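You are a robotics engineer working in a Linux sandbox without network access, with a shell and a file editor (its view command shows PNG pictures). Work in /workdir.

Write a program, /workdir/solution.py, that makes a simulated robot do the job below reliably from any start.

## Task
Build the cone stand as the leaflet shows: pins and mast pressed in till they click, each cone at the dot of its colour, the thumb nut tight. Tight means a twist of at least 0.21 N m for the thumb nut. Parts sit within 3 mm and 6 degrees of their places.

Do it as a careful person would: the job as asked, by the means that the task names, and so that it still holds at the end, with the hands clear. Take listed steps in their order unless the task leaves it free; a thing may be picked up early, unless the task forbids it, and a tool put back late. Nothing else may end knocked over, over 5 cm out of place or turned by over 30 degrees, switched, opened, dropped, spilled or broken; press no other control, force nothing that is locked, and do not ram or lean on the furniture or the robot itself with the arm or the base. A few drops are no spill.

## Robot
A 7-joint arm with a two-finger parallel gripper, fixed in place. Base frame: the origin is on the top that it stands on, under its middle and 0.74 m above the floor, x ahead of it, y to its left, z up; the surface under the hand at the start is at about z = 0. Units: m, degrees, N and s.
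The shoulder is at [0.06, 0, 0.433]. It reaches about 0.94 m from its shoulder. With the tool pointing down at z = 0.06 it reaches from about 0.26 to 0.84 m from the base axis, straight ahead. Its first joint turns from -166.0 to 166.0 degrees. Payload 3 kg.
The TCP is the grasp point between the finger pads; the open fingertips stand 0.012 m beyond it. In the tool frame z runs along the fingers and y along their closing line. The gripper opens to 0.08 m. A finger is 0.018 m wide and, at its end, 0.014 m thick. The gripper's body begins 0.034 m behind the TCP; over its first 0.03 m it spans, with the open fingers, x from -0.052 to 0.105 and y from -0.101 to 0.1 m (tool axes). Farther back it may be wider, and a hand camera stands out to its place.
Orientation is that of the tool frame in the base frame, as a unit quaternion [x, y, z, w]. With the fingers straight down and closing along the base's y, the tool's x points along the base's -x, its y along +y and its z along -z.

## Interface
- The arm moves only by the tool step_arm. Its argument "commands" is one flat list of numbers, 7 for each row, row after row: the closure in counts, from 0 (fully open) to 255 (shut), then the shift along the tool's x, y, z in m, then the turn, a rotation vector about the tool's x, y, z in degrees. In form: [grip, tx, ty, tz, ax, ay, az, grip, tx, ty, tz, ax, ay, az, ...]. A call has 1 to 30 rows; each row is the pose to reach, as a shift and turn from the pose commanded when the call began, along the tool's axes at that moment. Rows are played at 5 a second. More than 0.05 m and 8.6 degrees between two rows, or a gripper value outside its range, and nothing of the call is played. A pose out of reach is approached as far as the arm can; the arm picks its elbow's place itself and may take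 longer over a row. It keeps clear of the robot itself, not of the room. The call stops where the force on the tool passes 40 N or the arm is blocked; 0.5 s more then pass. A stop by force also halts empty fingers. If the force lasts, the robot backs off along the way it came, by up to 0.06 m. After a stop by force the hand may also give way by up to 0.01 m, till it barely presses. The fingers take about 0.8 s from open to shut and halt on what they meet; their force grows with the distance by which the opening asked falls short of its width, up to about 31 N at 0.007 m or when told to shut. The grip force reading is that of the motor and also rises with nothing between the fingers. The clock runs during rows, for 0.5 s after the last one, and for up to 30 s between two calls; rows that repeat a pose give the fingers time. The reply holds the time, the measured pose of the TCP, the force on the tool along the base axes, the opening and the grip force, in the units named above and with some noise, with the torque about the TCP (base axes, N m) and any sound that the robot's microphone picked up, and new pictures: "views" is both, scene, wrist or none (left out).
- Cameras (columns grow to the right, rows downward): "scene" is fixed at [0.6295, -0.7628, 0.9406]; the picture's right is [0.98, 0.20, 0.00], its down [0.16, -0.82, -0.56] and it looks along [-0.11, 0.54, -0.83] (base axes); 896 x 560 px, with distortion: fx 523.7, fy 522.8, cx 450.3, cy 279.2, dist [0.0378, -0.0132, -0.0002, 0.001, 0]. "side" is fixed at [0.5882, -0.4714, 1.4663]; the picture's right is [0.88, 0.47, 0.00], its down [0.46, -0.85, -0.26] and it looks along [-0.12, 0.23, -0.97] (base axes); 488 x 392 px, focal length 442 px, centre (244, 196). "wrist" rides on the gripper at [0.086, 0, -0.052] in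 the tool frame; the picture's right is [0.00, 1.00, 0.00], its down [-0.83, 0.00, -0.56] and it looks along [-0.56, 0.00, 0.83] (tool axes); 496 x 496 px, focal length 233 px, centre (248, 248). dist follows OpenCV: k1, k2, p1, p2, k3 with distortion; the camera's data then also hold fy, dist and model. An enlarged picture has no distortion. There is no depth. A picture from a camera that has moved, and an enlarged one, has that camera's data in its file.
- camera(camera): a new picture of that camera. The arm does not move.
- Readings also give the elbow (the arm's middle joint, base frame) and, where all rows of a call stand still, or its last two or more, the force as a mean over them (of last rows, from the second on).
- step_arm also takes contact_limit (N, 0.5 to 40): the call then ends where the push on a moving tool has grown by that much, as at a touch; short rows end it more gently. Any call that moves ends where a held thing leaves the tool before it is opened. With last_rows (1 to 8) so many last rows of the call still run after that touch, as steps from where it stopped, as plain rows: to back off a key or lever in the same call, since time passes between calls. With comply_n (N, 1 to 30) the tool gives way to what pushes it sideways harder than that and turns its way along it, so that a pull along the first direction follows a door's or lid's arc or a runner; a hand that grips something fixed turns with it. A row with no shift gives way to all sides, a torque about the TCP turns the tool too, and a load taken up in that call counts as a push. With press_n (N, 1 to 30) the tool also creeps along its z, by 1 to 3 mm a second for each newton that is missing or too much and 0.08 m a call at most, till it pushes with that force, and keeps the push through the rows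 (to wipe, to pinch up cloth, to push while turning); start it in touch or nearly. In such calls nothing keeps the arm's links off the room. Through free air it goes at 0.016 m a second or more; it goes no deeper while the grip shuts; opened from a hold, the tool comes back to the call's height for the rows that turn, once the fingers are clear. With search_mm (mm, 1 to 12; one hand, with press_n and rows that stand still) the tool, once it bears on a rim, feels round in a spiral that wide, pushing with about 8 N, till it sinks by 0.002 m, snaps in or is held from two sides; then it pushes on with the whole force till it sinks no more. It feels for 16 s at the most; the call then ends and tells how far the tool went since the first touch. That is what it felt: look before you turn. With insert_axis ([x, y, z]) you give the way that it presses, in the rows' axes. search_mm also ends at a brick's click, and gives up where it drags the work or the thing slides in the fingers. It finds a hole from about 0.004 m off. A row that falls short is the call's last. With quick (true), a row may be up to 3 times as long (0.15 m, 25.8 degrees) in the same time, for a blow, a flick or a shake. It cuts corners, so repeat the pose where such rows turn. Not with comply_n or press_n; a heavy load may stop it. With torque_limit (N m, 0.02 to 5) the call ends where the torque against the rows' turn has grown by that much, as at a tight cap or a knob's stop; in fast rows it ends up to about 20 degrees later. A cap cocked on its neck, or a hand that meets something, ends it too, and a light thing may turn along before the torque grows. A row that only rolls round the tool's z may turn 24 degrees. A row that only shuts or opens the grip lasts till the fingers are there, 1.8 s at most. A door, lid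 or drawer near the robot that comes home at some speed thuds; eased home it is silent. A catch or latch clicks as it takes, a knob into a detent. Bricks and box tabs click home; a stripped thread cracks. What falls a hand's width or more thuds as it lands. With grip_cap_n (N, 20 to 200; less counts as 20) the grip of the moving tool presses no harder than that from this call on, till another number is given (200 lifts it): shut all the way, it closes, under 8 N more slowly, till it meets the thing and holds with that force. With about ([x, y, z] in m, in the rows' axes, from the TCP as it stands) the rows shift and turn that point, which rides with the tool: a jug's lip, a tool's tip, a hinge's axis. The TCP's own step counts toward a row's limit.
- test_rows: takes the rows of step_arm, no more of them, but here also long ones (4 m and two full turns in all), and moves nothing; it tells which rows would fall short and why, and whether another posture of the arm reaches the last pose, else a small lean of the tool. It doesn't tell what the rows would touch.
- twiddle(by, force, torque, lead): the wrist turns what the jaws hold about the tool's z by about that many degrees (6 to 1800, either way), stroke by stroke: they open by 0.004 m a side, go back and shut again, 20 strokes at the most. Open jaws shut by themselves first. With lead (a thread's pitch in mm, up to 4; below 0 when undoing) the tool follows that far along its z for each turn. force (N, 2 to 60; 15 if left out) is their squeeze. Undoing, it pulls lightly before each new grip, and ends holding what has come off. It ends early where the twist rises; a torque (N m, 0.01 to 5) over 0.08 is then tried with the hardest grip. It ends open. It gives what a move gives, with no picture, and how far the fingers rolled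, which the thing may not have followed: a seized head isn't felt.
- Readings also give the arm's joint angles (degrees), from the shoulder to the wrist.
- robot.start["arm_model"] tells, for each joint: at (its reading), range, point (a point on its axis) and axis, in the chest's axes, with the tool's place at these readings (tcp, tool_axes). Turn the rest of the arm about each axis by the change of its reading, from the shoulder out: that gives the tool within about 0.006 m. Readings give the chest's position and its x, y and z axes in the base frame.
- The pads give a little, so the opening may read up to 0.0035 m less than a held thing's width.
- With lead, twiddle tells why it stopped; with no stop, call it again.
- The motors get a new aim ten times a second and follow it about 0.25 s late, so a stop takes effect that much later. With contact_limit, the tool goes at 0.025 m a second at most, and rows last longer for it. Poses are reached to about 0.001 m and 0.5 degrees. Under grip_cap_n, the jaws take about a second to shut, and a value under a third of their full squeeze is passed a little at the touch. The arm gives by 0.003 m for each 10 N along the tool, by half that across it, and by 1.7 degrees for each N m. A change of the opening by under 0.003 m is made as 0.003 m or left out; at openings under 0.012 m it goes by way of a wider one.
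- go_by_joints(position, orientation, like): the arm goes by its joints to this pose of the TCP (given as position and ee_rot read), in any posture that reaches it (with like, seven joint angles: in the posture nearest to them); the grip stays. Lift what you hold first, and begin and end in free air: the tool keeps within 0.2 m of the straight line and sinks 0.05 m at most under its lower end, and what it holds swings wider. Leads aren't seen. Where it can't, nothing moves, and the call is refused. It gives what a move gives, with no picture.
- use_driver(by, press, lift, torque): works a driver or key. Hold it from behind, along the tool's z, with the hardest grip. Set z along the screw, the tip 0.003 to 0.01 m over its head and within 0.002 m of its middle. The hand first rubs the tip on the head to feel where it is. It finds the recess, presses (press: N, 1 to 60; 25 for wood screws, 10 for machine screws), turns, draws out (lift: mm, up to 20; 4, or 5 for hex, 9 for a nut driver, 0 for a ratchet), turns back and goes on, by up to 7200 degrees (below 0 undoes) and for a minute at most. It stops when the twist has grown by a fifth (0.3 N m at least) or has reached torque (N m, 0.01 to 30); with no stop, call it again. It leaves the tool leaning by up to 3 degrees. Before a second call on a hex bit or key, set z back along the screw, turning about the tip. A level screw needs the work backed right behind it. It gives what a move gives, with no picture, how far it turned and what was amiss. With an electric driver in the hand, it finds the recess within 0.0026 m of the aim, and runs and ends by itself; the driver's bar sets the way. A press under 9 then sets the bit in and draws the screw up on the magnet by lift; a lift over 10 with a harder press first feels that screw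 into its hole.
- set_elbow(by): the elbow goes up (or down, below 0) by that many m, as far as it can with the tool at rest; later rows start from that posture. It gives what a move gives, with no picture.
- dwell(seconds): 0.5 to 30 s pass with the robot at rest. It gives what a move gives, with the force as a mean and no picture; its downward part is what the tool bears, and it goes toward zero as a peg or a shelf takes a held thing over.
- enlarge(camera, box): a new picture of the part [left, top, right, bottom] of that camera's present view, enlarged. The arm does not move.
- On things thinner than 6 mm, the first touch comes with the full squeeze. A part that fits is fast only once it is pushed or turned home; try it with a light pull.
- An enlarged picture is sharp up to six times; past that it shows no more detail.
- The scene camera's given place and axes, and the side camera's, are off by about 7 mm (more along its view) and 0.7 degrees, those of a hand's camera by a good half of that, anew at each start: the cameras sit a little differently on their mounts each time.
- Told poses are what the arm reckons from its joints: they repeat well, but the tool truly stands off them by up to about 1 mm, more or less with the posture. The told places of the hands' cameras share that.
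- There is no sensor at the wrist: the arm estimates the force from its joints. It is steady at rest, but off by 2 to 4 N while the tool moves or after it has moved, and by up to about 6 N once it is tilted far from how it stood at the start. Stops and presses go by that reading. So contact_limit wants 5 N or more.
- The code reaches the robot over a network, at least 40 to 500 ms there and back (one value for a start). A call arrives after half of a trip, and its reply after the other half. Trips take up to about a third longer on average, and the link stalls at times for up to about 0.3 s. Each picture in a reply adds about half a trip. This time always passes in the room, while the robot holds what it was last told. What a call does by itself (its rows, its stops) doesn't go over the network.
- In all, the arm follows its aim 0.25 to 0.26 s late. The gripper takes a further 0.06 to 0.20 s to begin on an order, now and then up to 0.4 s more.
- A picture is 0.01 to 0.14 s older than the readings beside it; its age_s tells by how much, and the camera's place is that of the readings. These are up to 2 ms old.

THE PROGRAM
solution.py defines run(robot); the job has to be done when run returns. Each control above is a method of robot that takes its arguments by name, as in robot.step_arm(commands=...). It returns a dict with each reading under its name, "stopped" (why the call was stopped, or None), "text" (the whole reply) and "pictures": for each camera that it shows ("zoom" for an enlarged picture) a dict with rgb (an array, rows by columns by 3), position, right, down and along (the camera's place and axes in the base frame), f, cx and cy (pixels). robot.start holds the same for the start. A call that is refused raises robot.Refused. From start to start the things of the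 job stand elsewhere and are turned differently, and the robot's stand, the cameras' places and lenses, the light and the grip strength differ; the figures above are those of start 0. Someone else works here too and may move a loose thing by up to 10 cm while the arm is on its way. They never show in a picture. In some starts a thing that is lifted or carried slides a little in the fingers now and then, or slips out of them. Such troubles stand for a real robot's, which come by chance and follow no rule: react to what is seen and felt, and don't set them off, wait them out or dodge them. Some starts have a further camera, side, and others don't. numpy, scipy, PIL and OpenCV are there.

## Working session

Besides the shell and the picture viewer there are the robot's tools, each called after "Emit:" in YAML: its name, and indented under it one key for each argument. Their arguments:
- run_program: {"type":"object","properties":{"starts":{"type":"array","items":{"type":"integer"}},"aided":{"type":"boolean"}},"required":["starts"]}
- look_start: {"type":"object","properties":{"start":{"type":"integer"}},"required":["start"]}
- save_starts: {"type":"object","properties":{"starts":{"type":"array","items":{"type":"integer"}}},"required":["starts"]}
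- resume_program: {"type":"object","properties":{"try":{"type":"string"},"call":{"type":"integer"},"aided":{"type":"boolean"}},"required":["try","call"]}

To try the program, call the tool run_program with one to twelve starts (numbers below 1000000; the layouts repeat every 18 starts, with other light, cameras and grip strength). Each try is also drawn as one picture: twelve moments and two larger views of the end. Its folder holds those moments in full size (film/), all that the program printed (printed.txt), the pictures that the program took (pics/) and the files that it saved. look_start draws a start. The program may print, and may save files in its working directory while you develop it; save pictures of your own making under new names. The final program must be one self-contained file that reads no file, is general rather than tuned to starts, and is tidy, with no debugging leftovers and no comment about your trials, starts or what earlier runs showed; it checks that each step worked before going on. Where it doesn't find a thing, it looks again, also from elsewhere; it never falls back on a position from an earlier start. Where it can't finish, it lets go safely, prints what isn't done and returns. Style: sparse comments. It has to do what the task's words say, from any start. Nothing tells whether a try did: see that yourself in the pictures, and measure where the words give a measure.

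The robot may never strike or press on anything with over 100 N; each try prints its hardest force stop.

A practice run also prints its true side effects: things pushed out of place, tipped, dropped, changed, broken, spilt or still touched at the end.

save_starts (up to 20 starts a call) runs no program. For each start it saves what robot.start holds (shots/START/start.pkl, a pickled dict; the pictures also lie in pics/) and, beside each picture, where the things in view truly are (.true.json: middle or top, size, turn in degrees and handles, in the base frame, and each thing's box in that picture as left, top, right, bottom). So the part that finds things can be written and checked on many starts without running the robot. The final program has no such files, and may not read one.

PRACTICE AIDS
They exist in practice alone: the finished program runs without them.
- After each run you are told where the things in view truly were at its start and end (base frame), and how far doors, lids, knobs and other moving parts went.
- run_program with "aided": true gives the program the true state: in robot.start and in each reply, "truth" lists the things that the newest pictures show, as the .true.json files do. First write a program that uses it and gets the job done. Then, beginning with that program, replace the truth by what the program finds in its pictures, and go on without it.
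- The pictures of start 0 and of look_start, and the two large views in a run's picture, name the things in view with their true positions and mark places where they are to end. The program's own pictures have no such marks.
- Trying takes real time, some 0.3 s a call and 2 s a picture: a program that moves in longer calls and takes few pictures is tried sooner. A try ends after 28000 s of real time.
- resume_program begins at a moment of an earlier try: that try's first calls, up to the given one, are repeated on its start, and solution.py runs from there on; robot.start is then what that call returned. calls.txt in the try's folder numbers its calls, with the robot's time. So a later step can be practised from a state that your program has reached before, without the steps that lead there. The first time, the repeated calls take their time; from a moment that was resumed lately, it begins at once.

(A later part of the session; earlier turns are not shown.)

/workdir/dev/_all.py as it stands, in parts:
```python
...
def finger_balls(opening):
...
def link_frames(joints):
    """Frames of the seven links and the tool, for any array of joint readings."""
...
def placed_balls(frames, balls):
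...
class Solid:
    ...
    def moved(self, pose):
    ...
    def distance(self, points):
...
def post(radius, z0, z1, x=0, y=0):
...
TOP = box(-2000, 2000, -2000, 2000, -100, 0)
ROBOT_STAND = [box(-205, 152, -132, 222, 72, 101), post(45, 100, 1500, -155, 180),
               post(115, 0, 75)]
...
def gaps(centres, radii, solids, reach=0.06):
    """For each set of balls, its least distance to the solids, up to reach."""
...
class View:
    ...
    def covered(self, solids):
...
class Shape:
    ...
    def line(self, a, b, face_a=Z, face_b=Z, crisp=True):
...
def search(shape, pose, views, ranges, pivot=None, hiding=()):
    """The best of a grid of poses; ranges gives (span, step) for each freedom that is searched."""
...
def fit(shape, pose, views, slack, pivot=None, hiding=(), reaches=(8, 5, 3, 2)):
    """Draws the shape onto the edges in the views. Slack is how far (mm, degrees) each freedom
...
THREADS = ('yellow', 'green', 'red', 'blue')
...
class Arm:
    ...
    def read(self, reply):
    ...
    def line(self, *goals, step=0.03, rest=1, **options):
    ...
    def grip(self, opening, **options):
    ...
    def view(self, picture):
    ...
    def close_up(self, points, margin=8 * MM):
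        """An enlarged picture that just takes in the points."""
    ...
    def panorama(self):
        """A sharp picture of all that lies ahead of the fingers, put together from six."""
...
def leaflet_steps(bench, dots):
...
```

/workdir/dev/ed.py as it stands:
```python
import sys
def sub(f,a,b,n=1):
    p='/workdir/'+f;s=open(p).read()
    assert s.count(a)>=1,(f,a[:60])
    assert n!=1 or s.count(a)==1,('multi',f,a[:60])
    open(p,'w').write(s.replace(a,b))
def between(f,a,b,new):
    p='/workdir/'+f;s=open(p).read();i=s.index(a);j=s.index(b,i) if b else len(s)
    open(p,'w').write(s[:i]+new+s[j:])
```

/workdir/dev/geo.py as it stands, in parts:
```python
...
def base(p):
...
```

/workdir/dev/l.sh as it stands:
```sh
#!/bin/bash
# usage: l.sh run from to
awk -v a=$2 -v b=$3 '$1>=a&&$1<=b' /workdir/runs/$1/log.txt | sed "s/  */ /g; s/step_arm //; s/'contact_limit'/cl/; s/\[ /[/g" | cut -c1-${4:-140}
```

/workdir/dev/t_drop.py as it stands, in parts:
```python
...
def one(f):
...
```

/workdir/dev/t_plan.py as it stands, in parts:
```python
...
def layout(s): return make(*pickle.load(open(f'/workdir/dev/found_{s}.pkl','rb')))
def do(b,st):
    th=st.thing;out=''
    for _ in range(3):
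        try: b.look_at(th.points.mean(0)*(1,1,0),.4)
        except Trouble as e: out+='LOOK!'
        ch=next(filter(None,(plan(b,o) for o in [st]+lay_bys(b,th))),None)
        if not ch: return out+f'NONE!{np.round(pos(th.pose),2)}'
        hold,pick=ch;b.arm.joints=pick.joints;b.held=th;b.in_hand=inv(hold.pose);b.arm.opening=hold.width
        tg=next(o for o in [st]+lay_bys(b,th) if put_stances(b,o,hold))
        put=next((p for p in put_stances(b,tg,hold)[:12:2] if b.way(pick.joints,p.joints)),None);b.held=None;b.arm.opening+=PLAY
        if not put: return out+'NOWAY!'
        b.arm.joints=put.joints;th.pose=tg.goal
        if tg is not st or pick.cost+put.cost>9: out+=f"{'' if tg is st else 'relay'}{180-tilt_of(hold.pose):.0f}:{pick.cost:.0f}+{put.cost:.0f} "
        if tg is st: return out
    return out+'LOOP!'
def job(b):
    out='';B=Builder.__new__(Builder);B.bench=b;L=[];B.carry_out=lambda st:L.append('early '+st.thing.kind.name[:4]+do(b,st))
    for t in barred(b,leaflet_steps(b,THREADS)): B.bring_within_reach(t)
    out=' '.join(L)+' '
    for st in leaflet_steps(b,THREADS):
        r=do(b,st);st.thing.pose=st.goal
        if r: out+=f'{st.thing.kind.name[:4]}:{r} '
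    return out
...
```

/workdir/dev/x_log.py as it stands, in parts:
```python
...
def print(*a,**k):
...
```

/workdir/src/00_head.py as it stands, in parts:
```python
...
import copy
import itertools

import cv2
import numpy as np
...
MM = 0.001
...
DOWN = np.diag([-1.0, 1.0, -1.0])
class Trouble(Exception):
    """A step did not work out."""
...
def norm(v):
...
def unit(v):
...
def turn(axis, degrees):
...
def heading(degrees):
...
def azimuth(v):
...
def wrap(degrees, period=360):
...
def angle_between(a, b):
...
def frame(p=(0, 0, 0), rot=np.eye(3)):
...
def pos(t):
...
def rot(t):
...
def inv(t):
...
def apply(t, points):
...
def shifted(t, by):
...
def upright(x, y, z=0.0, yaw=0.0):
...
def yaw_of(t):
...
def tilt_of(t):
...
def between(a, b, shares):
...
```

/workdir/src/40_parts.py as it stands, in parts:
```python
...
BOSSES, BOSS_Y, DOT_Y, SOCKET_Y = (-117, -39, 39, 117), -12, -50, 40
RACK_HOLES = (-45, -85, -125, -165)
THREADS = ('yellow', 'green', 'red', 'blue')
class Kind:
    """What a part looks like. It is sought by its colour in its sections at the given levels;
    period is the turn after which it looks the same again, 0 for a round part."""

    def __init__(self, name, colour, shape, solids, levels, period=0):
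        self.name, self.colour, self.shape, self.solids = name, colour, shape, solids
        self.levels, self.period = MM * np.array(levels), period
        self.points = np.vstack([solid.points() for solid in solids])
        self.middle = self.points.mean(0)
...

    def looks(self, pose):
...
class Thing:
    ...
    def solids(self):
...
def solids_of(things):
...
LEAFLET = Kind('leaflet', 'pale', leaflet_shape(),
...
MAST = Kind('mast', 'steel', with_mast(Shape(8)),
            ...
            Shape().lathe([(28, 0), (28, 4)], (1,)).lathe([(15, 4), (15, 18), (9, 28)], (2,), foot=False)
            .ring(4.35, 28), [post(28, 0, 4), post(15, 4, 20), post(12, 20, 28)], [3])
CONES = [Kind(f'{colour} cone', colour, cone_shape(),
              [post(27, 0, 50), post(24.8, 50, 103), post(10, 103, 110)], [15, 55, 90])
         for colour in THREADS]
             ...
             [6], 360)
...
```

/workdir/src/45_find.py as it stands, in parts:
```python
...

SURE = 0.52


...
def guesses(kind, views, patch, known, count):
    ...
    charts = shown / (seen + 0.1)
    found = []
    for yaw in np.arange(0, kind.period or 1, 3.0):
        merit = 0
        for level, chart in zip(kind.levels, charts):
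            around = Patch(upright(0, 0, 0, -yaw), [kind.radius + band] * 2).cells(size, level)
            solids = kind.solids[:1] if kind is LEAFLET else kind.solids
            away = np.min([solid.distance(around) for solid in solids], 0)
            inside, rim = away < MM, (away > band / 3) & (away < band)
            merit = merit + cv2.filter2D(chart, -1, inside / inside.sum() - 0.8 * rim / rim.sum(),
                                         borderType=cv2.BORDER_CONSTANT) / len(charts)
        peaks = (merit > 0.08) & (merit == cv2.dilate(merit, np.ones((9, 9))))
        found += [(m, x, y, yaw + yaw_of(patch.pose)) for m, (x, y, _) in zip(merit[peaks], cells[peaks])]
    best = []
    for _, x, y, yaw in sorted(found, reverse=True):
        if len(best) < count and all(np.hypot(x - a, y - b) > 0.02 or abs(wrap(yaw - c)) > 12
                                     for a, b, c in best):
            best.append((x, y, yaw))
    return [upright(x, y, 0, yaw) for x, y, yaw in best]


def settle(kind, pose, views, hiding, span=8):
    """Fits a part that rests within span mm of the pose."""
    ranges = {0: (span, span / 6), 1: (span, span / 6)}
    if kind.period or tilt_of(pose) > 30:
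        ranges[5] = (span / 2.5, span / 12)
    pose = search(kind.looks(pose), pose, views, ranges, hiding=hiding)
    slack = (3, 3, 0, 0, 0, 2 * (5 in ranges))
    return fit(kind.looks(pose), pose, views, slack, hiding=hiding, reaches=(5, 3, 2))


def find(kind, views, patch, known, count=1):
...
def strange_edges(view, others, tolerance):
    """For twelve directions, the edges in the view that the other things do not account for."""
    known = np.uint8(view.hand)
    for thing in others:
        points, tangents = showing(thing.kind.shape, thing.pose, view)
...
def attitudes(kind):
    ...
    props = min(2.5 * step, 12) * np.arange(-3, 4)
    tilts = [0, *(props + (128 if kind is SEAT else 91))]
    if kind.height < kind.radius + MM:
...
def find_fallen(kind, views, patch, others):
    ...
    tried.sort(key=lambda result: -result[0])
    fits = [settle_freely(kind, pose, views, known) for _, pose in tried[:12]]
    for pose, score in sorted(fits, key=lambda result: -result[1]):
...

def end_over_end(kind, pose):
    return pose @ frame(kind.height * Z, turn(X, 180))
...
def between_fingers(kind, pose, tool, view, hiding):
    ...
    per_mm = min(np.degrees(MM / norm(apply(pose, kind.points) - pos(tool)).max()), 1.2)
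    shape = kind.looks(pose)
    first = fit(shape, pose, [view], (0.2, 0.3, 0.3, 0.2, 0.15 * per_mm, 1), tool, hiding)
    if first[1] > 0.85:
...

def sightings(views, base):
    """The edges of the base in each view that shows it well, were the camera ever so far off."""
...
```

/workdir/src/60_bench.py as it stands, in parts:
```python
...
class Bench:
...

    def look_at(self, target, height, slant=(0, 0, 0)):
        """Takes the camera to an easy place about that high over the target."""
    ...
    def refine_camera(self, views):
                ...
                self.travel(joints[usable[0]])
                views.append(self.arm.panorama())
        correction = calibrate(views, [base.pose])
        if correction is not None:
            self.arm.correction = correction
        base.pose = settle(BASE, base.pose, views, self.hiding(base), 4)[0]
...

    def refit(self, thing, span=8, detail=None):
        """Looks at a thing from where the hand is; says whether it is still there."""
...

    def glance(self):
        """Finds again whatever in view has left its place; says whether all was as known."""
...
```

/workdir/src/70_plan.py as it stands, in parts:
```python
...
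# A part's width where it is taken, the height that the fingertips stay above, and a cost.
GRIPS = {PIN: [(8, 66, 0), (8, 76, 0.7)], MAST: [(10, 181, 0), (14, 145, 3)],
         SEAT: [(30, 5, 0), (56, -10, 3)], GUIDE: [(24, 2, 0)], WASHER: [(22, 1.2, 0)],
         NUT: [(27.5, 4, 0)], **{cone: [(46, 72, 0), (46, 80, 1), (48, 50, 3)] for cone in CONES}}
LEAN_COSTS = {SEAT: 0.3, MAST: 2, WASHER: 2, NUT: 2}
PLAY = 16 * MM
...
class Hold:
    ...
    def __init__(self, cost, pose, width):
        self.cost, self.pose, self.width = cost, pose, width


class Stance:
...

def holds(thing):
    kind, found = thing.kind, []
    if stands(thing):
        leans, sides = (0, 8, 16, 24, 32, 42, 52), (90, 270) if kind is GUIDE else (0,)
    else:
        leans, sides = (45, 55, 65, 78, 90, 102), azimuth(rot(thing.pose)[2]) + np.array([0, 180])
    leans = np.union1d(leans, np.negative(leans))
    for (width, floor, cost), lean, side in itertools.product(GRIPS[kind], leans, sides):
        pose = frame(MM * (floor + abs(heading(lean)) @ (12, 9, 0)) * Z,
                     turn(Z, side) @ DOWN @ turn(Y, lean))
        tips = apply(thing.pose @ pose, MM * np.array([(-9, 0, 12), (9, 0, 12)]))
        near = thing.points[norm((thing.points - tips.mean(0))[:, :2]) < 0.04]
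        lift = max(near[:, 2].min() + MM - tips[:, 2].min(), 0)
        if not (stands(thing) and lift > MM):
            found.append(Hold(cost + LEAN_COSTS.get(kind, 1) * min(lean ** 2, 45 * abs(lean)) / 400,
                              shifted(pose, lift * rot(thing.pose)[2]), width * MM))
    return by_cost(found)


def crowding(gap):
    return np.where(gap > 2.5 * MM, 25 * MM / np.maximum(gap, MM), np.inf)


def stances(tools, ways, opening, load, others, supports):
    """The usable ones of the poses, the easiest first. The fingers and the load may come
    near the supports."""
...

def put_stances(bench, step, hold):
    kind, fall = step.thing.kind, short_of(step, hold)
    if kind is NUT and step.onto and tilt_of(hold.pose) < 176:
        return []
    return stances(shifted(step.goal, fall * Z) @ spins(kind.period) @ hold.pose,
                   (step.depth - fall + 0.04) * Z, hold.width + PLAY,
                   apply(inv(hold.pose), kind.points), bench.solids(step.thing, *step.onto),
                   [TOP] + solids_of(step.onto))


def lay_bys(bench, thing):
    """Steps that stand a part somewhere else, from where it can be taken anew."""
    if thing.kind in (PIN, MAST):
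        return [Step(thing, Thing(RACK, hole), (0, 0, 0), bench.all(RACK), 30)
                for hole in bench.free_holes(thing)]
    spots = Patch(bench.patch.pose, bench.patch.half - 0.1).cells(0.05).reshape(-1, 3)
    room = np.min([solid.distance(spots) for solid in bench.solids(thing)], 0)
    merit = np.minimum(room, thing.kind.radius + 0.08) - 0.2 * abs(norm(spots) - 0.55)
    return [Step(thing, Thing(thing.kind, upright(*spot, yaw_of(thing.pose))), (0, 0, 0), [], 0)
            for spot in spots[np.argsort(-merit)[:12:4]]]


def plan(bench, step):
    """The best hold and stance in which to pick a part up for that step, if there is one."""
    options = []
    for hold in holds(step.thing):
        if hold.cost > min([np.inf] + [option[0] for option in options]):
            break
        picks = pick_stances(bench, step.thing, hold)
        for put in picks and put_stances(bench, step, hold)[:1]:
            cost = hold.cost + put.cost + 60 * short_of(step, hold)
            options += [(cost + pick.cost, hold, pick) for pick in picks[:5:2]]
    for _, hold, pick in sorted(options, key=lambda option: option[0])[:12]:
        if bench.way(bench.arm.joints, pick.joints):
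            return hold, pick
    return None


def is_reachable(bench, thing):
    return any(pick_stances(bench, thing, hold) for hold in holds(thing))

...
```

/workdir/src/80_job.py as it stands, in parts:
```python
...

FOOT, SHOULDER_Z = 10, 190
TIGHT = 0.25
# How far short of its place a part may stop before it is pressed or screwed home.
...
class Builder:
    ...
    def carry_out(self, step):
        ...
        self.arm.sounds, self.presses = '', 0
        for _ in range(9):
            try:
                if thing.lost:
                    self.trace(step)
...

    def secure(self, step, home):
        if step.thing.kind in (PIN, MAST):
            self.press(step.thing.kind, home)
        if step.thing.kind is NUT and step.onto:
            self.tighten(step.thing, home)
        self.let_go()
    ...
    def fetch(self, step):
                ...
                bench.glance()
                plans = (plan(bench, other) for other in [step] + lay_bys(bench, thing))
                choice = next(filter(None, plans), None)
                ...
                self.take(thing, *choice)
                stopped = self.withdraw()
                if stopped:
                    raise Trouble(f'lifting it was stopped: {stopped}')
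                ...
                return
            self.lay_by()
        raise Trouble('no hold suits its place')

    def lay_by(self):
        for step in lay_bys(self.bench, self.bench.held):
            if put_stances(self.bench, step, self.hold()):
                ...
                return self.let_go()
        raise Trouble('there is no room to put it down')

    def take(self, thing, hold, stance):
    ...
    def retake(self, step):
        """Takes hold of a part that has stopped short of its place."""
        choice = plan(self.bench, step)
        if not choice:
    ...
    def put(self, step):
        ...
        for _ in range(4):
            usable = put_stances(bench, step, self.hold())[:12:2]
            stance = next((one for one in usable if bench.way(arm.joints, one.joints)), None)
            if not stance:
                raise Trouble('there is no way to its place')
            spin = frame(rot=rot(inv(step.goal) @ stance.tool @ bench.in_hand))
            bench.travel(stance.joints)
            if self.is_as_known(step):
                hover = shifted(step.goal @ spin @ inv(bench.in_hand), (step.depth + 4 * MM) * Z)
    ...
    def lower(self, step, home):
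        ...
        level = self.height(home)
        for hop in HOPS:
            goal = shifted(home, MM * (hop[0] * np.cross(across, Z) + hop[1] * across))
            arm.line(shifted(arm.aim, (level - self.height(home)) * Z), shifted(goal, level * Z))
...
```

View /workdir/v/a.png

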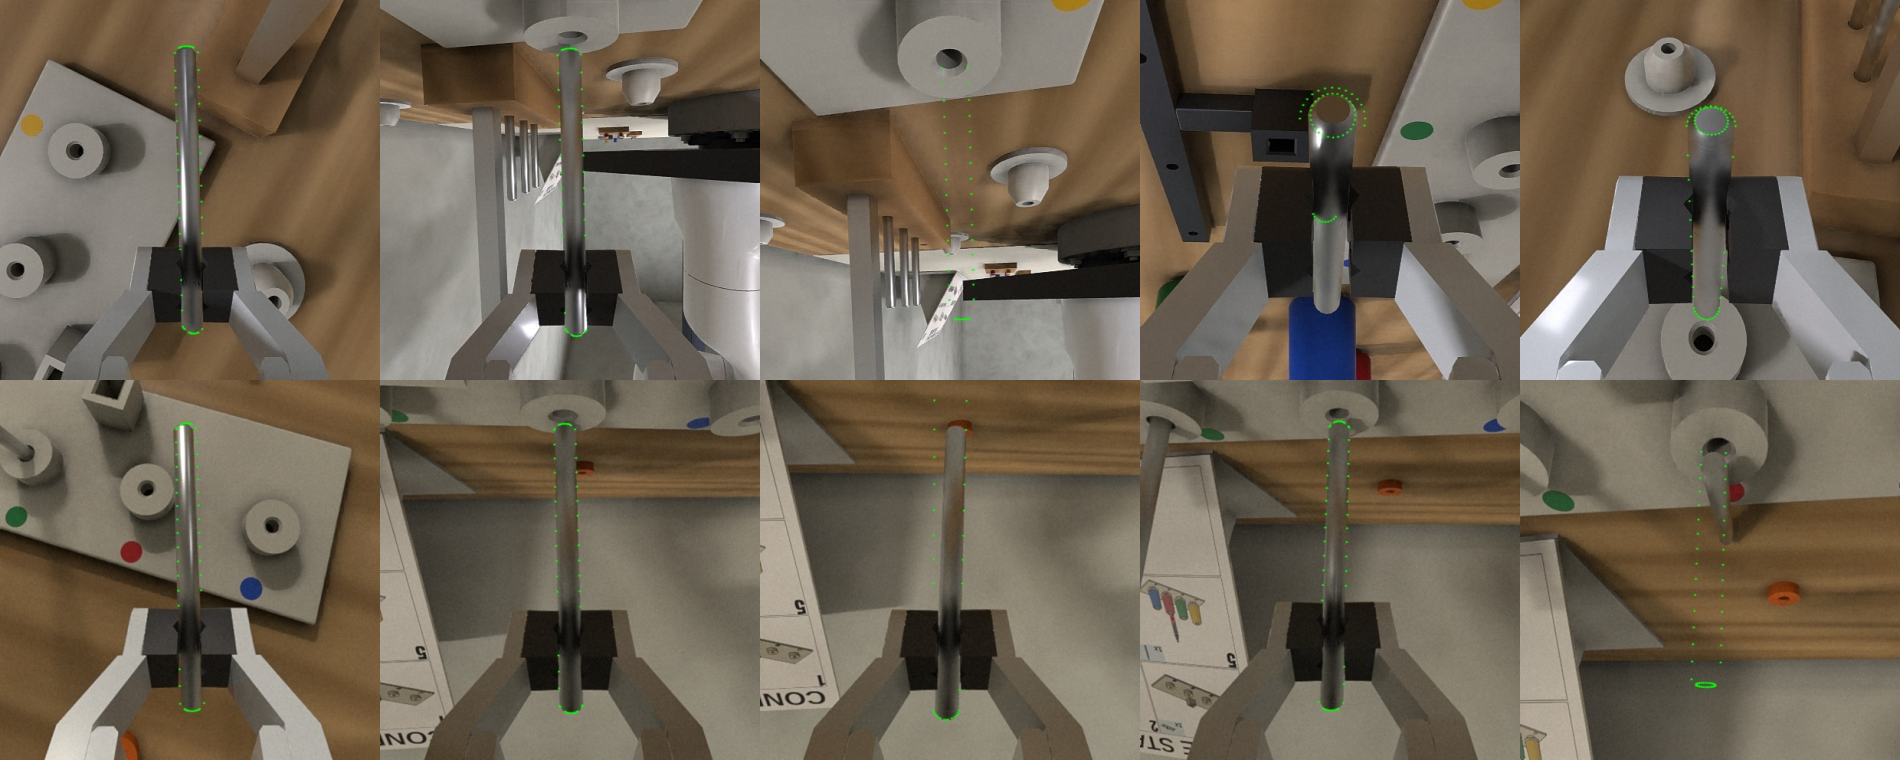

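```bash
cd /workdir; cp -r src dev/src_before_017; cat > /tmp/e.py <<'E'
import sys;sys.path.insert(0,'dev')
from ed import *
# parts
sub('src/40_parts.py','''    """What a part looks like. It is sought by its colour in its sections at the given levels;
    period is the turn after which it looks the same again, 0 for a round part."""

    def __init__(self, name, colour, shape, solids, levels, period=0):
        self.name, self.colour, self.shape, self.solids = name, colour, shape, solids
        self.levels, self.period = MM * np.array(levels), period
''','''    """What a part looks like. It is sought by its colour in its sections at the given levels.
    Period is the turn after which it looks the same again, 0 for a round part; lying is its
    tilt when it has fallen over."""

    def __init__(self, name, colour, shape, solids, levels, period=0, lying=90):
        self.name, self.colour, self.shape, self.solids = name, colour, shape, solids
        self.levels, self.period, self.lying = MM * np.array(levels), period, lying
''')
sub('src/40_parts.py','post(12, 20, 28)], [3])','post(12, 20, 28)], [3], lying=127)')
sub('src/40_parts.py','post(10, 103, 110)], [15, 55, 90])','post(10, 103, 110)], [15, 55, 90], lying=93)')
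# finding
sub('src/45_find.py','''    known = np.uint8(view.hand)
''','''    known = np.uint8(view.hand | view.covered(solids_of(t for t in others if t.kind is LEAFLET)))
''')
sub('src/45_find.py',"(128 if kind is SEAT else 91)","kind.lying")
between('src/45_find.py','''    fits = [settle_freely(kind, pose, views, known) for _, pose in tried[:12]]''','def end_over_end','''    found = []
    for _, guess in tried[:12]:
        pose, score = settle_freely(kind, guess, views, known)
        points = apply(pose, kind.points)
        afloat = abs(gaps(points[None], 0 * points[:, 0], known + [TOP])[0]) / MM
        if score > SURE and afloat < 7:
            found.append((score - 0.04 * max(afloat - 1.5, 0), pose))
    if not found:
        return None
    score, pose = max(found, key=lambda result: result[0])
    if kind in (PIN, WASHER) and tilt_of(pose) > 90:
        pose = end_over_end(kind, pose)
    level, level_score = settle(kind, levelled(kind, pose), views, known, 3)
    return level if level_score > score - 0.08 else pose


def levelled(kind, pose):
    """The nearest pose in which a part rests on the bench or on the base's plate."""
    tilt = min(0, kind.lying, key=lambda rest: abs(rest - tilt_of(pose)))
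    if abs(tilt - tilt_of(pose)) > 8:
        return pose
    middle, axis = apply(pose, kind.middle), rot(pose)[:, 2]
    attitude = turn(unit(np.cross(Z, axis)), tilt - tilt_of(pose)) @ rot(pose)
    pose = frame(middle - attitude @ kind.middle, attitude)
    lowest = apply(pose, kind.points)[:, 2].min()
    sink = lowest - FOOT * MM * (lowest > FOOT * MM / 2)
    return shifted(pose, -sink * Z * (kind is not SEAT or tilt == 0))


''')
between('src/45_find.py','''    shape = kind.looks(pose)
    first = fit''','def sightings','''    first = fit(kind.shape, pose, [view], (0.2, 0.3, 0.3, 0.2, 0.15 * per_mm, 1), tool, hiding)
    if first[1] > 0.85:
        return first
    sunk = frame(-12 * MM * rot(tool)[2] * (1, 0, 1)) @ inv(tool) @ pose
    others = []
    for tilt in np.arange(-24, 25, 6):
        guess = search(kind.shape, tool @ frame(rot=turn(Y, tilt)) @ sunk, [view],
                       {0: (14, 1), 2: (20, 1.5), 4: (3, 1.2 * per_mm)}, tool, hiding)
        others.append(fit(kind.shape, guess, [view], (2, 0.4, 2, 0.5, 2, 2), tool, hiding))
    guess = search(kind.shape, pose, [view], {0: (6, 0.7), 1: (1.4, 0.7), 2: (6, 1)}, tool, hiding)
    others.append(fit(kind.shape, guess, [view], (1, 0.5, 1, 0.3, 0.5, 1.5), tool, hiding))

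    def merit(result):
        return result[1] - 0.01 * min(angle_between(rot(result[0])[:, 2], rot(pose)[:, 2]), 10)

    best = max(others, key=merit)
    return best if merit(best) > first[1] + 0.08 else first


''')
sub('src/80_job.py','FOOT, SHOULDER_Z = 10, 190\n','')
sub('src/40_parts.py','RACK_HOLES = (','FOOT, SHOULDER_Z = 10, 190\nRACK_HOLES = (')
# bench
between('src/60_bench.py','    def refit(','    def glance','''    def masked(self, view):
        if self.held:
            view.hand |= view.covered(self.carried().solids)
        return view

    def refit(self, thing, span=8, detail=None):
        """Looks at a thing from where the hand is; says whether it is still there."""
        views = [self.arm.close_up(thing.points, (span + 4) * MM if stands(thing) else 0.12)]
        if detail is not None:
            views.append(self.arm.close_up([detail], 0.05))
        hiding = self.hiding(thing, *self.riders(thing))
        pose, score = settle(self.with_riders(thing), thing.pose, list(map(self.masked, views)),
                             hiding, span)
        if score > SURE:
            self.shift(thing, pose)
        return score > (LIKELY if norm(pos(pose) - pos(thing.pose)) < 3 * MM else SURE)

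''')
sub('src/60_bench.py','''                views.append(self.arm.panorama())
                if self.held:
                    views[-1].hand |= views[-1].covered(self.carried().solids)
''','''                views.append(self.masked(self.arm.panorama()))
''')
sub('src/45_find.py','SURE = 0.52\n','# Shares of its edges that a thing has to show: to be found, and to count as not having moved.\nSURE, LIKELY = 0.52, 0.36\n')
# plan
between('src/70_plan.py','GRIPS = {','LEAN_COSTS','''GRIPS = {PIN: [(8, 66, 0), (8, 76, 0.7), (8, 54, 8), (8, 41, 12)],
         MAST: [(10, 181, 0), (14, 145, 3), (14, 100, 12), (14, 45, 18)],
         SEAT: [(30, 5, 0), (56, -10, 3)], GUIDE: [(24, 2, 0)], WASHER: [(22, 1.2, 0)],
         NUT: [(27.5, 4, 0)],
         **{cone: [(46, 72, 0), (46, 80, 1), (48, 50, 3), (51, 25, 12)] for cone in CONES}}
# The leans of the hand at which a part can be fitted; leaning back, the camera cannot tell
# how a rod stands.
FITTING_LEANS = {NUT: (-4, 4), PIN: (-47, 110), MAST: (-47, 110)}
# The tilt from which a part that is let go falls back onto its foot.
RIGHTS_ITSELF = {SEAT: 60, GUIDE: 70, WASHER: 55, NUT: 40}
''')
sub('src/70_plan.py','''        self.cost, self.pose, self.width = cost, pose, width
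''','''        self.cost, self.pose, self.width = cost, pose, width
        self.lean = np.degrees(np.arctan2(pose[2, 0], -pose[2, 2]))
''')
between('src/70_plan.py','def holds(','def crowding','''def holds(thing):
    kind, found = thing.kind, []
    if stands(thing):
        sides = [(90, 0), (270, 0)] if kind is GUIDE else [(0, 0)]
        slants = (-52, -42, -32, -24, -16, -8, 0, 8, 16, 24, 32, 42, 52)
    else:
        top = azimuth(rot(thing.pose)[2])
        sides = [(top, tilt_of(thing.pose)), (top + 180, -tilt_of(thing.pose))]
        slants = (-35, -25, -12, 0, 12, 25, 35, 45)
    for (width, floor, cost), (side, tilt), slant in itertools.product(GRIPS[kind], sides, slants):
        lean = tilt + slant
        pose = frame(MM * (floor + abs(heading(lean)) @ (12, 9, 0)) * Z,
                     turn(Z, side) @ DOWN @ turn(Y, lean))
        tips = apply(thing.pose @ pose, MM * np.array([(-9, 0, 12), (9, 0, 12)]))
        near = thing.points[norm((thing.points - tips.mean(0))[:, :2]) < 0.04]
        lift = max(near[:, 2].min() + MM - tips[:, 2].min(), 0)
        cost += LEAN_COSTS.get(kind, 1) * min(lean ** 2, 45 * abs(lean)) / 400
        if kind is PIN and tilt:
            cost += slant ** 2 / 150
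        if not (stands(thing) and lift > MM):
            found.append(Hold(cost, shifted(pose, lift * rot(thing.pose)[2]), width * MM))
    return by_cost(found)


''')
between('src/70_plan.py','def put_stances(','def is_reachable','''def put_stances(bench, step, hold):
    kind, fall = step.thing.kind, short_of(step, hold)
    least, most = FITTING_LEANS.get(kind, (-110, 110))
    if step.onto and not least < hold.lean < most:
        return []
    found = stances(shifted(step.goal, fall * Z) @ spins(kind.period) @ hold.pose,
                    (step.depth - fall + 0.04) * Z, hold.width + PLAY,
                    apply(inv(hold.pose), kind.points), bench.solids(step.thing, *step.onto),
                    [TOP] + solids_of(step.onto))
    for stance in found:
        stance.cost += 60 * fall
    return found


def free_spots(bench, thing):
    spots = Patch(bench.patch.pose, bench.patch.half - 0.1).cells(0.05).reshape(-1, 3)
    room = np.min([solid.distance(spots) for solid in bench.solids(thing)], 0)
    size = thing.kind.radius if stands(thing) else max(thing.kind.radius, thing.kind.height)
    merit = np.minimum(room, size + 0.08) - 0.2 * abs(norm(spots) - 0.55)
    return spots[np.argsort(-merit)[:12:4]]


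def lay_bys(bench, thing):
    """Steps that stand a part somewhere else, from where it can be taken anew."""
    if thing.kind in (PIN, MAST):
        return [Step(thing, Thing(RACK, hole), (0, 0, 0), bench.all(RACK), 30)
                for hole in bench.free_holes(thing)]
    return [Step(thing, Thing(thing.kind, upright(*spot, yaw_of(thing.pose))), (0, 0, 0), [], 0)
            for spot in free_spots(bench, thing)]


def rest_stances(bench, thing, hold):
    """Ways to lay a part on a free spot, so that it falls onto its foot or else lies still."""
    kind, load = thing.kind, apply(inv(hold.pose), thing.kind.points)

    def unrest(slant):
        tilt = abs(wrap(hold.lean - slant))
        return tilt / 20 if tilt < RIGHTS_ITSELF.get(kind, 0) else 8 + abs(tilt - kind.lying) / 2

    spots = frame(free_spots(bench, thing))[:, None] @ spins(15)
    for slant in sorted(range(-40, 61, 5), key=unrest):
        attitude = DOWN @ turn(Y, slant)
        points = load @ attitude.T
        tool = frame(-np.append(points.mean(0)[:2], points[:, 2].min()), attitude)
        if gaps(*placed_balls(tool[None], finger_balls(hold.width)), [TOP]) < 0:
            tool[2, 3] += 3 * MM
        found = stances((spots @ tool).reshape(-1, 4, 4), 0.06 * Z, hold.width + PLAY, load,
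                        bench.solids(thing), [TOP])
        for stance in found:
            stance.cost += unrest(slant)
        if found:
            return found
    return []


def plan(bench, thing, puts):
    """The best hold and stance in which to pick a part up; puts tells how a hold can end."""
    options = []
    for hold in holds(thing):
        if hold.cost > min([np.inf] + [option[0] for option in options]):
            break
        picks = pick_stances(bench, thing, hold)
        for put in picks and puts(hold)[:1]:
            options += [(hold.cost + put.cost + pick.cost, hold, pick) for pick in picks[:5:2]]
    for _, hold, pick in sorted(options, key=lambda option: option[0])[:12]:
        if bench.way(bench.arm.joints, pick.joints):
            return hold, pick
    return None


def choose_grip(bench, step):
    """A grip that takes the part to its place, or else to a spot for a new grip."""
    thing = step.thing
    poses = [thing.pose]
    if thing.kind is PIN and not stands(thing):
        poses.append(end_over_end(PIN, thing.pose))
    ends = [partial(put_stances, bench, other) for other in [step] + lay_bys(bench, thing)]
    for puts in ends + [partial(rest_stances, bench, thing)]:
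        for thing.pose in poses:
            choice = plan(bench, thing, puts)
            if choice:
                return choice
    raise Trouble('no grip fits')


''')
sub('src/00_head.py','import itertools\n','import itertools\nfrom functools import partial\n')
# job
between('src/80_job.py','''                plans = (plan(bench''','''                stopped = self.withdraw()
                if stopped''','''                self.take(thing, *choose_grip(bench, step))
''')
sub('src/80_job.py','''            self.lay_by()
        raise Trouble('no hold suits its place')
''','''            self.lay_by()
            if thing.lost:
                bench.seek(thing)
        raise Trouble('no hold suits its place')
''')
sub('src/80_job.py','''        raise Trouble('there is no room to put it down')
''','''        return self.lay_down()

    def lay_down(self):
        """Lays the held part on the bench in whatever way the hold allows."""
        arm, bench, thing = self.arm, self.bench, self.bench.held
        stance = bench.approach(rest_stances(bench, thing, self.hold()))
        self.way_out = arm.aim
        arm.line(shifted(stance.tool, -2 * MM * Z), step=4 * MM, contact_limit=8)
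        self.let_go()
        thing.lost = True
''')
sub('src/80_job.py','''            usable = put_stances(bench, step, self.hold())[:12:2]
            stance = next((one for one in usable if bench.way(arm.joints, one.joints)), None)
            if not stance:
                raise Trouble('there is no way to its place')
            spin = frame(rot=rot(inv(step.goal) @ stance.tool @ bench.in_hand))
            bench.travel(stance.joints)
''','''            stance = bench.approach(put_stances(bench, step, self.hold()))
            spin = frame(rot=rot(inv(step.goal) @ stance.tool @ bench.in_hand))
''')
sub('src/60_bench.py','''    def look_at(''','''    def approach(self, stances):
        """Goes to the first of the stances to which there is a way."""
        for stance in stances[:12:2]:
            if self.way(self.arm.joints, stance.joints):
                self.travel(stance.joints)
                return stance
        raise Trouble('there is no way to put it down')

    def look_at(''')
sub('src/80_job.py','choice = plan(self.bench, step)','choice = plan(self.bench, step.thing, partial(put_stances, self.bench, step))')
sub('src/80_job.py','''        for _ in range(9):
            try:
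                if thing.lost:''','''        for attempt in range(1, 13):
            try:
                if attempt % 4 == 0 and not self.is_engaged(step):
                    self.start_afresh(thing)
                if thing.lost:''')
sub('src/80_job.py','''    def secure(self, step, home):
        if step.thing.kind in (PIN, MAST):
            self.press(step.thing.kind, home)
        if step.thing.kind is NUT and step.onto:
''','''    def start_afresh(self, thing):
        if self.bench.held:
            self.lay_down()
        thing.lost = True

    def secure(self, step, home):
        kind = step.thing.kind
        if kind in (PIN, MAST):
            self.press(kind, home)
            if not (self.has_clicked(kind) or self.bench.check_hold()):
                raise Trouble('it has slid in the fingers')
        if kind is NUT and step.onto:
''')
sub('src/80_job.py','''        for hop in HOPS:
            goal = shifted(home, MM * (hop''','''        for hop in MM * np.array(HOPS) * (2 if kind is PIN else 1):
            goal = shifted(home, (hop''')
sub('src/80_job.py','goal = shifted(home, (hop[0] * np.cross(across, Z) + hop[1] * across))','goal = shifted(home, hop[0] * np.cross(across, Z) + hop[1] * across)')
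E
python /tmp/e.py; cat dev/t_drop.py dev/t_rand.py; ls runs/013*/drop* | wc -l
```

```text
exec(open('/workdir/dev/lib.py').read())
KK={k.name:k for k in [BASE,LEAFLET,RACK,PIN,MAST,SEAT,GUIDE,WASHER,NUT]+CONES}
_sf=settle_freely;SC=[]
def settle_freely(*a):
    r=_sf(*a);SC.append(r[1]);return r
def one(f):
    t=time.time();d=pickle.load(open(f,'rb'));V=[unpack(x) for x in d['views']];k=KK[d['name']];O=[Thing(KK[n],p) for n,p in d['things']];SC.clear()
    p=find_fallen(k,V,Patch(frame(pos(d['last'])*(1,1,0)),(.2,.2)),O);v=V[0]
    c=v.project(apply(p,k.points.mean(0)) if p is not None else pos(d['last'])*(1,1,0));im=v.rgb.copy()
    if p is not None: draw(v,k.shape,p,im)
    return f"{f[-13:-4]} {k.name} {None if p is None else (apply(p,k.points.mean(0)).round(3),round(tilt_of(p)))} {np.round(sorted(SC)[::-1][:3],2)} {time.time()-t:.0f}s",cv2.getRectSubPix(im,(400,350),tuple(map(float,c)))
if __name__=='__main__':
    from multiprocessing import Pool
    cv2.setNumThreads(1);ims=[]
    with Pool(2) as p:
        for o,im in p.imap(one,sorted(glob.glob('/workdir/runs/'+sys.argv[1]),key=lambda f:f[-6:])): print(o,flush=True);ims.append(im)
    save('a',ims,6,320,280)
_n=__name__;__name__='x';exec(open('/workdir/dev/t_plan.py').read());__name__=_n
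ALL=[pickle.load(open(f'/workdir/dev/found_{s}.pkl','rb')) for s in range(18)]
def rnd(seed):
    rng=np.random.default_rng(seed);pose,half,wall,T=ALL[seed%18];out=[(n,p) for n,p in T if n=='leaflet']
    for n,_ in sorted(T,key=lambda t:-KINDS[t[0]].radius):
        if n=='leaflet': continue
        rs=[norm(pos(p)) for A in ALL for m,p in A[3] if m==n or ('cone' in m and 'cone' in n)]
        for i in range(3000):
            A=ALL[rng.integers(18)];c=[p for m,p in A[3] if m==n];p=wall[0]@inv(A[2][0])@c[rng.integers(len(c))];p=shifted(p,rng.normal(0,.02,3)*(1,1,0));t=Thing(KINDS[n],p)
            if min(rs)<=norm(pos(p))<=max(rs) and min(s.distance(t.points).min() for s in solids_of(Thing(KINDS[m],q) for m,q in out)+[Solid(*wall),box(-205,152,-132,222,0,101)])>.015: break
        out.append((n,p))
    return make(pose,half,wall,out)
def one2(s):
    t0=time.time();return f'{s:2d} '+job(rnd(s))+f'{time.time()-t0:.0f}s'
if __name__=='__main__':
    from multiprocessing import Pool
    with Pool(2) as p:
        for o in p.imap(one2,range(int(sys.argv[1]),int(sys.argv[2]))): print(o,flush=True)
23
```

```bash
cd /workdir; cat > /tmp/e.py <<'E'
import sys;sys.path.insert(0,'dev')
from ed import *
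between('src/45_find.py','    lowest = apply(pose, kind.points)','def end_over_end','''    lowest = apply(pose, kind.shape.edges[:, :3] if tilt else kind.points)[:, 2].min()
    return shifted(pose, (FOOT * MM * (lowest > FOOT * MM / 2) - lowest) * Z)


''')
between('dev/t_plan.py','def do(','def job(','''def do(b,st):
    th=st.thing;out=''
    for _ in range(4):
        try: b.look_at(th.points.mean(0)*(1,1,0),.4)
        except Trouble as e: out+='LOOK!'
        try: hold,pick=choose_grip(b,st)
        except Trouble: return out+f'NONE!{np.round(pos(th.pose),2)}'
        b.arm.joints=pick.joints;b.held=th;b.in_hand=inv(hold.pose);b.arm.opening=hold.width;th.pose=link_frames(pick.joints)[7]@b.in_hand
        tg=next((o for o in [st]+lay_bys(b,th) if put_stances(b,o,hold)),None)
        try: put=b.approach(put_stances(b,tg,hold) if tg else rest_stances(b,th,hold))
        except Trouble: b.held=None;return out+'NOWAY!'
        b.held=None;b.arm.opening+=PLAY
        if tg: th.pose=tg.goal
        else:
            p=put.tool@b.in_hand;t=tilt_of(p);out+=f'rest{t:.0f}/';k=th.kind
            to=0 if t<RIGHTS_ITSELF.get(k,0)+5 else 180 if t>150 and k in(NUT,GUIDE,WASHER) else k.lying
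            A=turn(unit(np.cross(Z,p[:3,2])),to-t)@rot(p);p=frame(apply(p,k.middle)-A@k.middle,A)
            th.pose=shifted(p,-apply(p,k.shape.edges[:,:3] if to else k.points)[:,2].min()*Z)
        if tg is not st or pick.cost+put.cost>9: out+=f"{'' if tg is st else 'relay'}{hold.lean:.0f}:{pick.cost:.0f}+{put.cost:.0f} "
        if tg is st: return out
    return out+'LOOP!'
''')
E
python /tmp/e.py
cat > dev/t_fall.py <<'E'
_n=__name__;__name__='x';exec(open('/workdir/dev/t_plan.py').read());__name__=_n
def setup(seed):
    rng=np.random.default_rng(seed);b=layout(seed%18);S=leaflet_steps(b,THREADS);i=rng.integers(16)
    for st in S[:i]: st.thing.pose=st.goal
    st=S[i];th=st.thing;k=th.kind;a=pos(th.pose);g=pos(st.goal)
    tilt=k.lying if k in(PIN,MAST,SEAT) or k in CONES else rng.choice([0,0,180 if k is NUT else 167 if k is GUIDE else 0])
    for _ in range(999):
        c=(a+rng.uniform()*(g-a)+rng.normal(0,.05,3))*(1,1,0);A=turn(Z,rng.uniform(0,360))@turn(X,tilt)
        p=frame(c-A@k.middle,A);E=k.shape.edges[:,:3] if tilt else k.points;p=shifted(p,-apply(p,E)[:,2].min()*Z)
        if S[0].base.solids[0].distance(c+.005*Z)<0: p=shifted(p,.0102*Z)
        P=np.vstack([apply(p,E),apply(p,k.points)[apply(p,k.points)[:,2]>apply(p,E)[:,2].min()]])
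        if min(s.distance(P).min() for s in b.solids(th)+ROBOT_STAND)>0 and np.all(abs(apply(inv(b.patch.pose),c)[:2])<b.patch.half-.02): break
    th.pose=p;return b,st,i,tilt
def one3(seed):
    t0=time.time();b,st,i,tilt=setup(seed);c=st.thing.points.mean(0)
    return f'{seed:3d} {i} {st.thing.kind.name[:4]} t{tilt} {np.round(c,2)} '+do(b,st)+f' {time.time()-t0:.0f}s'
if __name__=='__main__':
    from multiprocessing import Pool
    with Pool(2) as p:
        for o in p.imap(one3,eval(sys.argv[1])): print(o,flush=True)
E
timeout 570 python dev/t_fall.py "range(140)" > /tmp/fall.txt; wc -l /tmp/fall.txt; grep -c '!' /tmp/fall.txt; grep -E '!|rest' /tmp/fall.txt
```

```text
140 /tmp/fall.txt
42
  1 7 seat t127 [0.62 0.28 0.02] rest129/relay-139:9+10 rest127/relay152:2+9 rest127/relay152:2+9 rest127/relay152:2+9 LOOP! 18s
  6 7 seat t127 [0.57 0.07 0.02] rest127/relay-127:3+9 rest42/relay102:4+3  11s
  9 6 seat t127 [ 0.23 -0.06  0.02] NONE![ 0.24 -0.06  0.02] 1s
 10 12 mast t90 [0.43 0.46 0.02] NONE![0.54 0.51 0.02] 1s
 15 14 wash t0 [0.45 0.27 0.01] NONE![0.45 0.27 0.01] 1s
 16 8 yell t93 [0.86 0.13 0.02] NONE![0.85 0.19 0.03] 1s
 18 14 wash t0 [ 0.5  -0.16  0.01] NONE![ 0.5  -0.16  0.01] 1s
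 21 4 seat t127 [ 0.05 -0.21  0.02] rest47/relay102:4+4  6s
 24 6 seat t127 [0.49 0.1  0.02] rest127/relay152:5+9 rest47/relay-82:4+4  12s
 25 8 yell t93 [ 0.6  -0.62  0.02] rest95/relay-105:4+12 rest95/relay-105:5+12 rest95/relay-105:5+12 rest95/relay-105:5+12 LOOP! 8s
 26 13 thre t0 [0.55 0.3  0.02] NONE![0.56 0.26 0.01] 1s
 33 14 wash t0 [0.41 0.33 0.01] NONE![0.41 0.33 0.01] 1s
 35 1 pin t90 [0.41 0.43 0.  ] NONE![0.41 0.38 0.  ] 1s
 36 6 seat t127 [ 0.56 -0.23  0.03] NONE![ 0.55 -0.23  0.03] 1s
 39 15 thum t0 [ 0.22 -0.58  0.02] NONE![ 0.22 -0.58  0.01] 1s
 41 10 red  t93 [ 0.67 -0.53  0.02] NONE![ 0.63 -0.56  0.03] 1s
 51 6 seat t127 [0.46 0.48 0.02] rest127/relay-102:5+9 rest57/relay-92:3+4  12s
 53 12 mast t90 [0.53 0.33 0.02] NONE![0.63 0.27 0.02] 1s
 54 4 seat t127 [ 0.44 -0.08  0.03] NONE![ 0.45 -0.08  0.03] 0s
 55 15 thum t180 [0.53 0.23 0.01] rest105/relay-135:3+18 rest10/relay65:3+2  9s
 56 5 seat t127 [0.3  0.12 0.02] rest57/relay-92:4+5  10s
 57 1 pin t90 [ 0.19 -0.27  0.  ] rest90/relay-90:2+9  6s
 59 12 mast t90 [ 0.59 -0.06  0.01] NONE![0.52 0.04 0.01] 1s
 60 2 pin t90 [ 0.67 -0.    0.01] NONE![0.62 0.02 0.01] 2s
 61 6 seat t127 [ 0.48 -0.23  0.02] rest47/relay-82:3+4  9s
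 62 7 seat t127 [0.35 0.09 0.02] rest52/relay-82:6+4  9s
 63 7 seat t127 [ 0.37 -0.15  0.02] rest47/relay102:5+4  9s
 64 8 yell t93 [0.89 0.33 0.02] NONE![0.86 0.28 0.03] 1s
 66 15 thum t180 [ 0.31 -0.4   0.01] NONE![ 0.31 -0.4   0.01] 0s
 67 12 mast t90 [ 0.37 -0.35  0.01] rest92/relay102:3+10 rest90/relay90:1+9 rest90/relay90:1+9 rest90/relay90:1+9 LOOP! 11s
 68 7 seat t127 [0.33 0.37 0.02] rest57/relay-92:5+5  7s
 69 0 pin t90 [0.21 0.34 0.  ] NONE![0.16 0.33 0.  ] 1s
 70 10 red  t93 [0.82 0.31 0.02] NONE![0.81 0.37 0.03] 1s
 72 15 thum t180 [ 0.47 -0.55  0.01] rest105/relay-135:1+18 rest10/relay65:2+3  11s
 75 10 red  t93 [ 0.22 -0.78  0.02] NONE![ 0.27 -0.78  0.03] 1s
 81 0 pin t90 [ 0.63 -0.18  0.  ] NONE![ 0.67 -0.22  0.  ] 1s
 87 9 gree t93 [0.76 0.33 0.02] NONE![0.82 0.31 0.03] 1s
 89 13 thre t0 [0.52 0.17 0.01] NONE![0.51 0.21 0.  ] 0s
 91 11 blue t93 [0.65 0.42 0.03] NONE![0.59 0.44 0.04] 1s
 92 7 seat t127 [0.29 0.18 0.02] rest127/relay152:2+9 rest57/relay-92:6+5  15s
 93 15 thum t180 [ 0.32 -0.48  0.01] NONE![ 0.32 -0.48  0.01] 1s
 95 7 seat t127 [ 0.72 -0.22  0.02] NONE![ 0.72 -0.23  0.02] 1s
 96 13 thre t167 [ 0.5  -0.26  0.01] rest92/relay-122:2+10  7s
 98 5 seat t127 [0.35 0.17 0.02] rest57/relay-92:4+4  11s
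 99 15 thum t0 [ 0.52 -0.23  0.02] NONE![ 0.52 -0.23  0.01] 1s
101 4 seat t127 [0.26 0.2  0.02] rest55/relay115:7+6  5s
102 7 seat t127 [ 0.31 -0.37  0.02] NONE![ 0.31 -0.38  0.02] 0s
103 8 yell t93 [ 0.08 -0.7   0.02] rest93/relay-93:3+9  6s
104 11 blue t93 [0.75 0.34 0.02] rest93/relay-93:7+9  7s
105 4 seat t127 [0.38 0.37 0.03] rest55/relay115:5+5  7s
106 8 yell t93 [0.86 0.12 0.02] NONE![0.81 0.14 0.03] 1s
109 8 yell t93 [0.74 0.23 0.02] NONE![0.79 0.2  0.03] 1s
111 7 seat t127 [ 0.15 -0.23  0.02] rest47/relay-82:2+4  8s
113 4 seat t127 [ 0.36 -0.17  0.02] rest47/relay-82:4+4  9s
118 6 seat t127 [0.29 0.46 0.02] rest55/relay115:3+5  7s
119 6 seat t127 [0.45 0.17 0.03] NONE![0.44 0.16 0.03] 1s
120 5 seat t127 [ 0.19 -0.17  0.02] rest127/relay-127:9+9 rest55/relay115:2+7  10s
121 4 seat t127 [ 0.13 -0.1   0.02] NONE![ 0.14 -0.1   0.02] 0s
122 13 thre t167 [0.58 0.09 0.01] rest92/relay142:4+10 rest10/relay65:4+2  12s
124 14 wash t0 [0.46 0.29 0.01] NONE![0.46 0.29 0.01] 1s
125 7 seat t127 [0.46 0.09 0.02] rest55/relay115:5+5  8s
126 4 seat t127 [ 0.18 -0.    0.02] NONE![ 0.17 -0.01  0.02] 0s
127 8 yell t93 [0.71 0.28 0.02] rest80/relay-105:5+16 rest95/relay-105:4+11 rest95/relay105:3+11 rest95/relay105:3+11 LOOP! 8s
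128 11 blue t93 [0.71 0.4  0.02] NONE![0.65 0.39 0.03] 1s
131 7 seat t127 [ 0.66 -0.22  0.03] NONE![ 0.67 -0.22  0.03] 0s
133 8 yell t93 [ 0.49 -0.34  0.02] rest93/relay-93:3+12  7s
134 12 mast t90 [0.48 0.28 0.02] NONE![0.59 0.34 0.02] 1s
135 7 seat t127 [ 0.33 -0.3   0.02] rest52/relay-82:8+4  6s
137 7 seat t127 [0.37 0.42 0.02] rest42/relay102:5+4  10s
138 10 red  t93 [ 0.66 -0.57  0.02] rest95/relay-105:4+10  4s
139 7 seat t127 [ 0.3  -0.49  0.03] NONE![ 0.3  -0.49  0.03] 1s
```

```bash
cd /workdir; dev/l.sh 016_start207 146 162 150 | grep -v " fit "; dev/l.sh 014_start57 112 128 150| grep -v " fit "; dev/l.sh 012_start32 258 275 150| grep -v " fit "; grep -A3 -E "^#(15[5-8]) " runs/016_start207/texts.txt | grep -E "^#|position|clock"; grep -A3 -E "^#(12[2-5]) " runs/014_start57/texts.txt | grep -E "^#|position|clock"
```

```text
 147 TAKE pin [294.27 151.73 5. ] lean 0 cost 3.2
 153 {cl: 12} [294. 152.2 83.4] F [-0.4 2.1 1.7] op 24.0 
 158 go_by_joints {} [509.6 -39.5 188.2] F [-0.3 2.3 0. ] op 0.0 the held thing left the tool {'heard': 'thud'}
 158 PRINT pin: the arm was stopped on its way: the held thing left the tool; the commanded pose is now the measured one
 159 dwell {'seconds': 1} [509.6 -39. 188.6] F [-0.32 2.03 0.19] op 0.0 
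 160 SEEK pin [509.41 -39.38 110.18]
 118 {cl: 12} [212.9 -100.3 83.6] F [-1.8 1.5 1.1] op 23.8 
 122 REFUSED go_by_joints it found no way there; nothing moved [-68. 8. 26. 141. 77. 20. -55.] [-57.4 17.7 55.7 155.9 154.4 -22.4 63.8]
 122 REFUSED go_by_joints it found no way there; nothing moved [-63. 13. 41. 149. 116. -1. 4.] [-57.4 17.7 55.7 155.9 154.4 -22.4 63.8]
 125 go_by_joints {} [444.5 -324. 251.7] F [-1.7 0.7 0.8] op 0.0 the held thing left the tool {'heard': 'thud'}
 125 PRINT pin: the arm was stopped on its way: the held thing left the tool; the commanded pose is now the measured one
 126 dwell {'seconds': 1} [445.3 -323.4 251.4] F [-2.5 -0.02 -0.14] op 0.0 
 127 SEEK pin [482.91 -316.97 182.18]
 261 PICK seat [331.33 -38.12 0. ] lean 16 cost 0.8
 267 {cl: 12} [332.6 -38.4 19.3] F [0.8 -0.5 -0.9] op 45.9 
 271 go_by_joints {} [433.9 7.8 93.1] F [2.2 1.2 -1.7] op 0.0 the held thing left the tool 
 271 PRINT seat: the arm was stopped on its way: the held thing left the tool; the commanded pose is now the measured one
 272 dwell {'seconds': 1} [433.9 7.4 93.1] F [2.27 1.04 -1.55] op 0.0 
#155 step_arm {}
clock: 204.1
position: [0.2935, 0.1516, 0.1382]
#156 enlarge {}
#157 go_by_joints {}
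clock: 208.8
position: [0.3768, 0.2062, 0.2985]
#158 go_by_joints {}
clock: 212.9
position: [0.5096, -0.0395, 0.1882]
#122 go_by_joints {}
clock: 180.1
position: [0.2669, -0.0166, 0.1792]
#123 go_by_joints {}
clock: 182.2
position: [0.3451, -0.105, 0.1712]
#124 go_by_joints {}
clock: 184.2
position: [0.4045, -0.1935, 0.1891]
#125 go_by_joints {}
clock: 187.6
position: [0.4445, -0.324, 0.2517]
```

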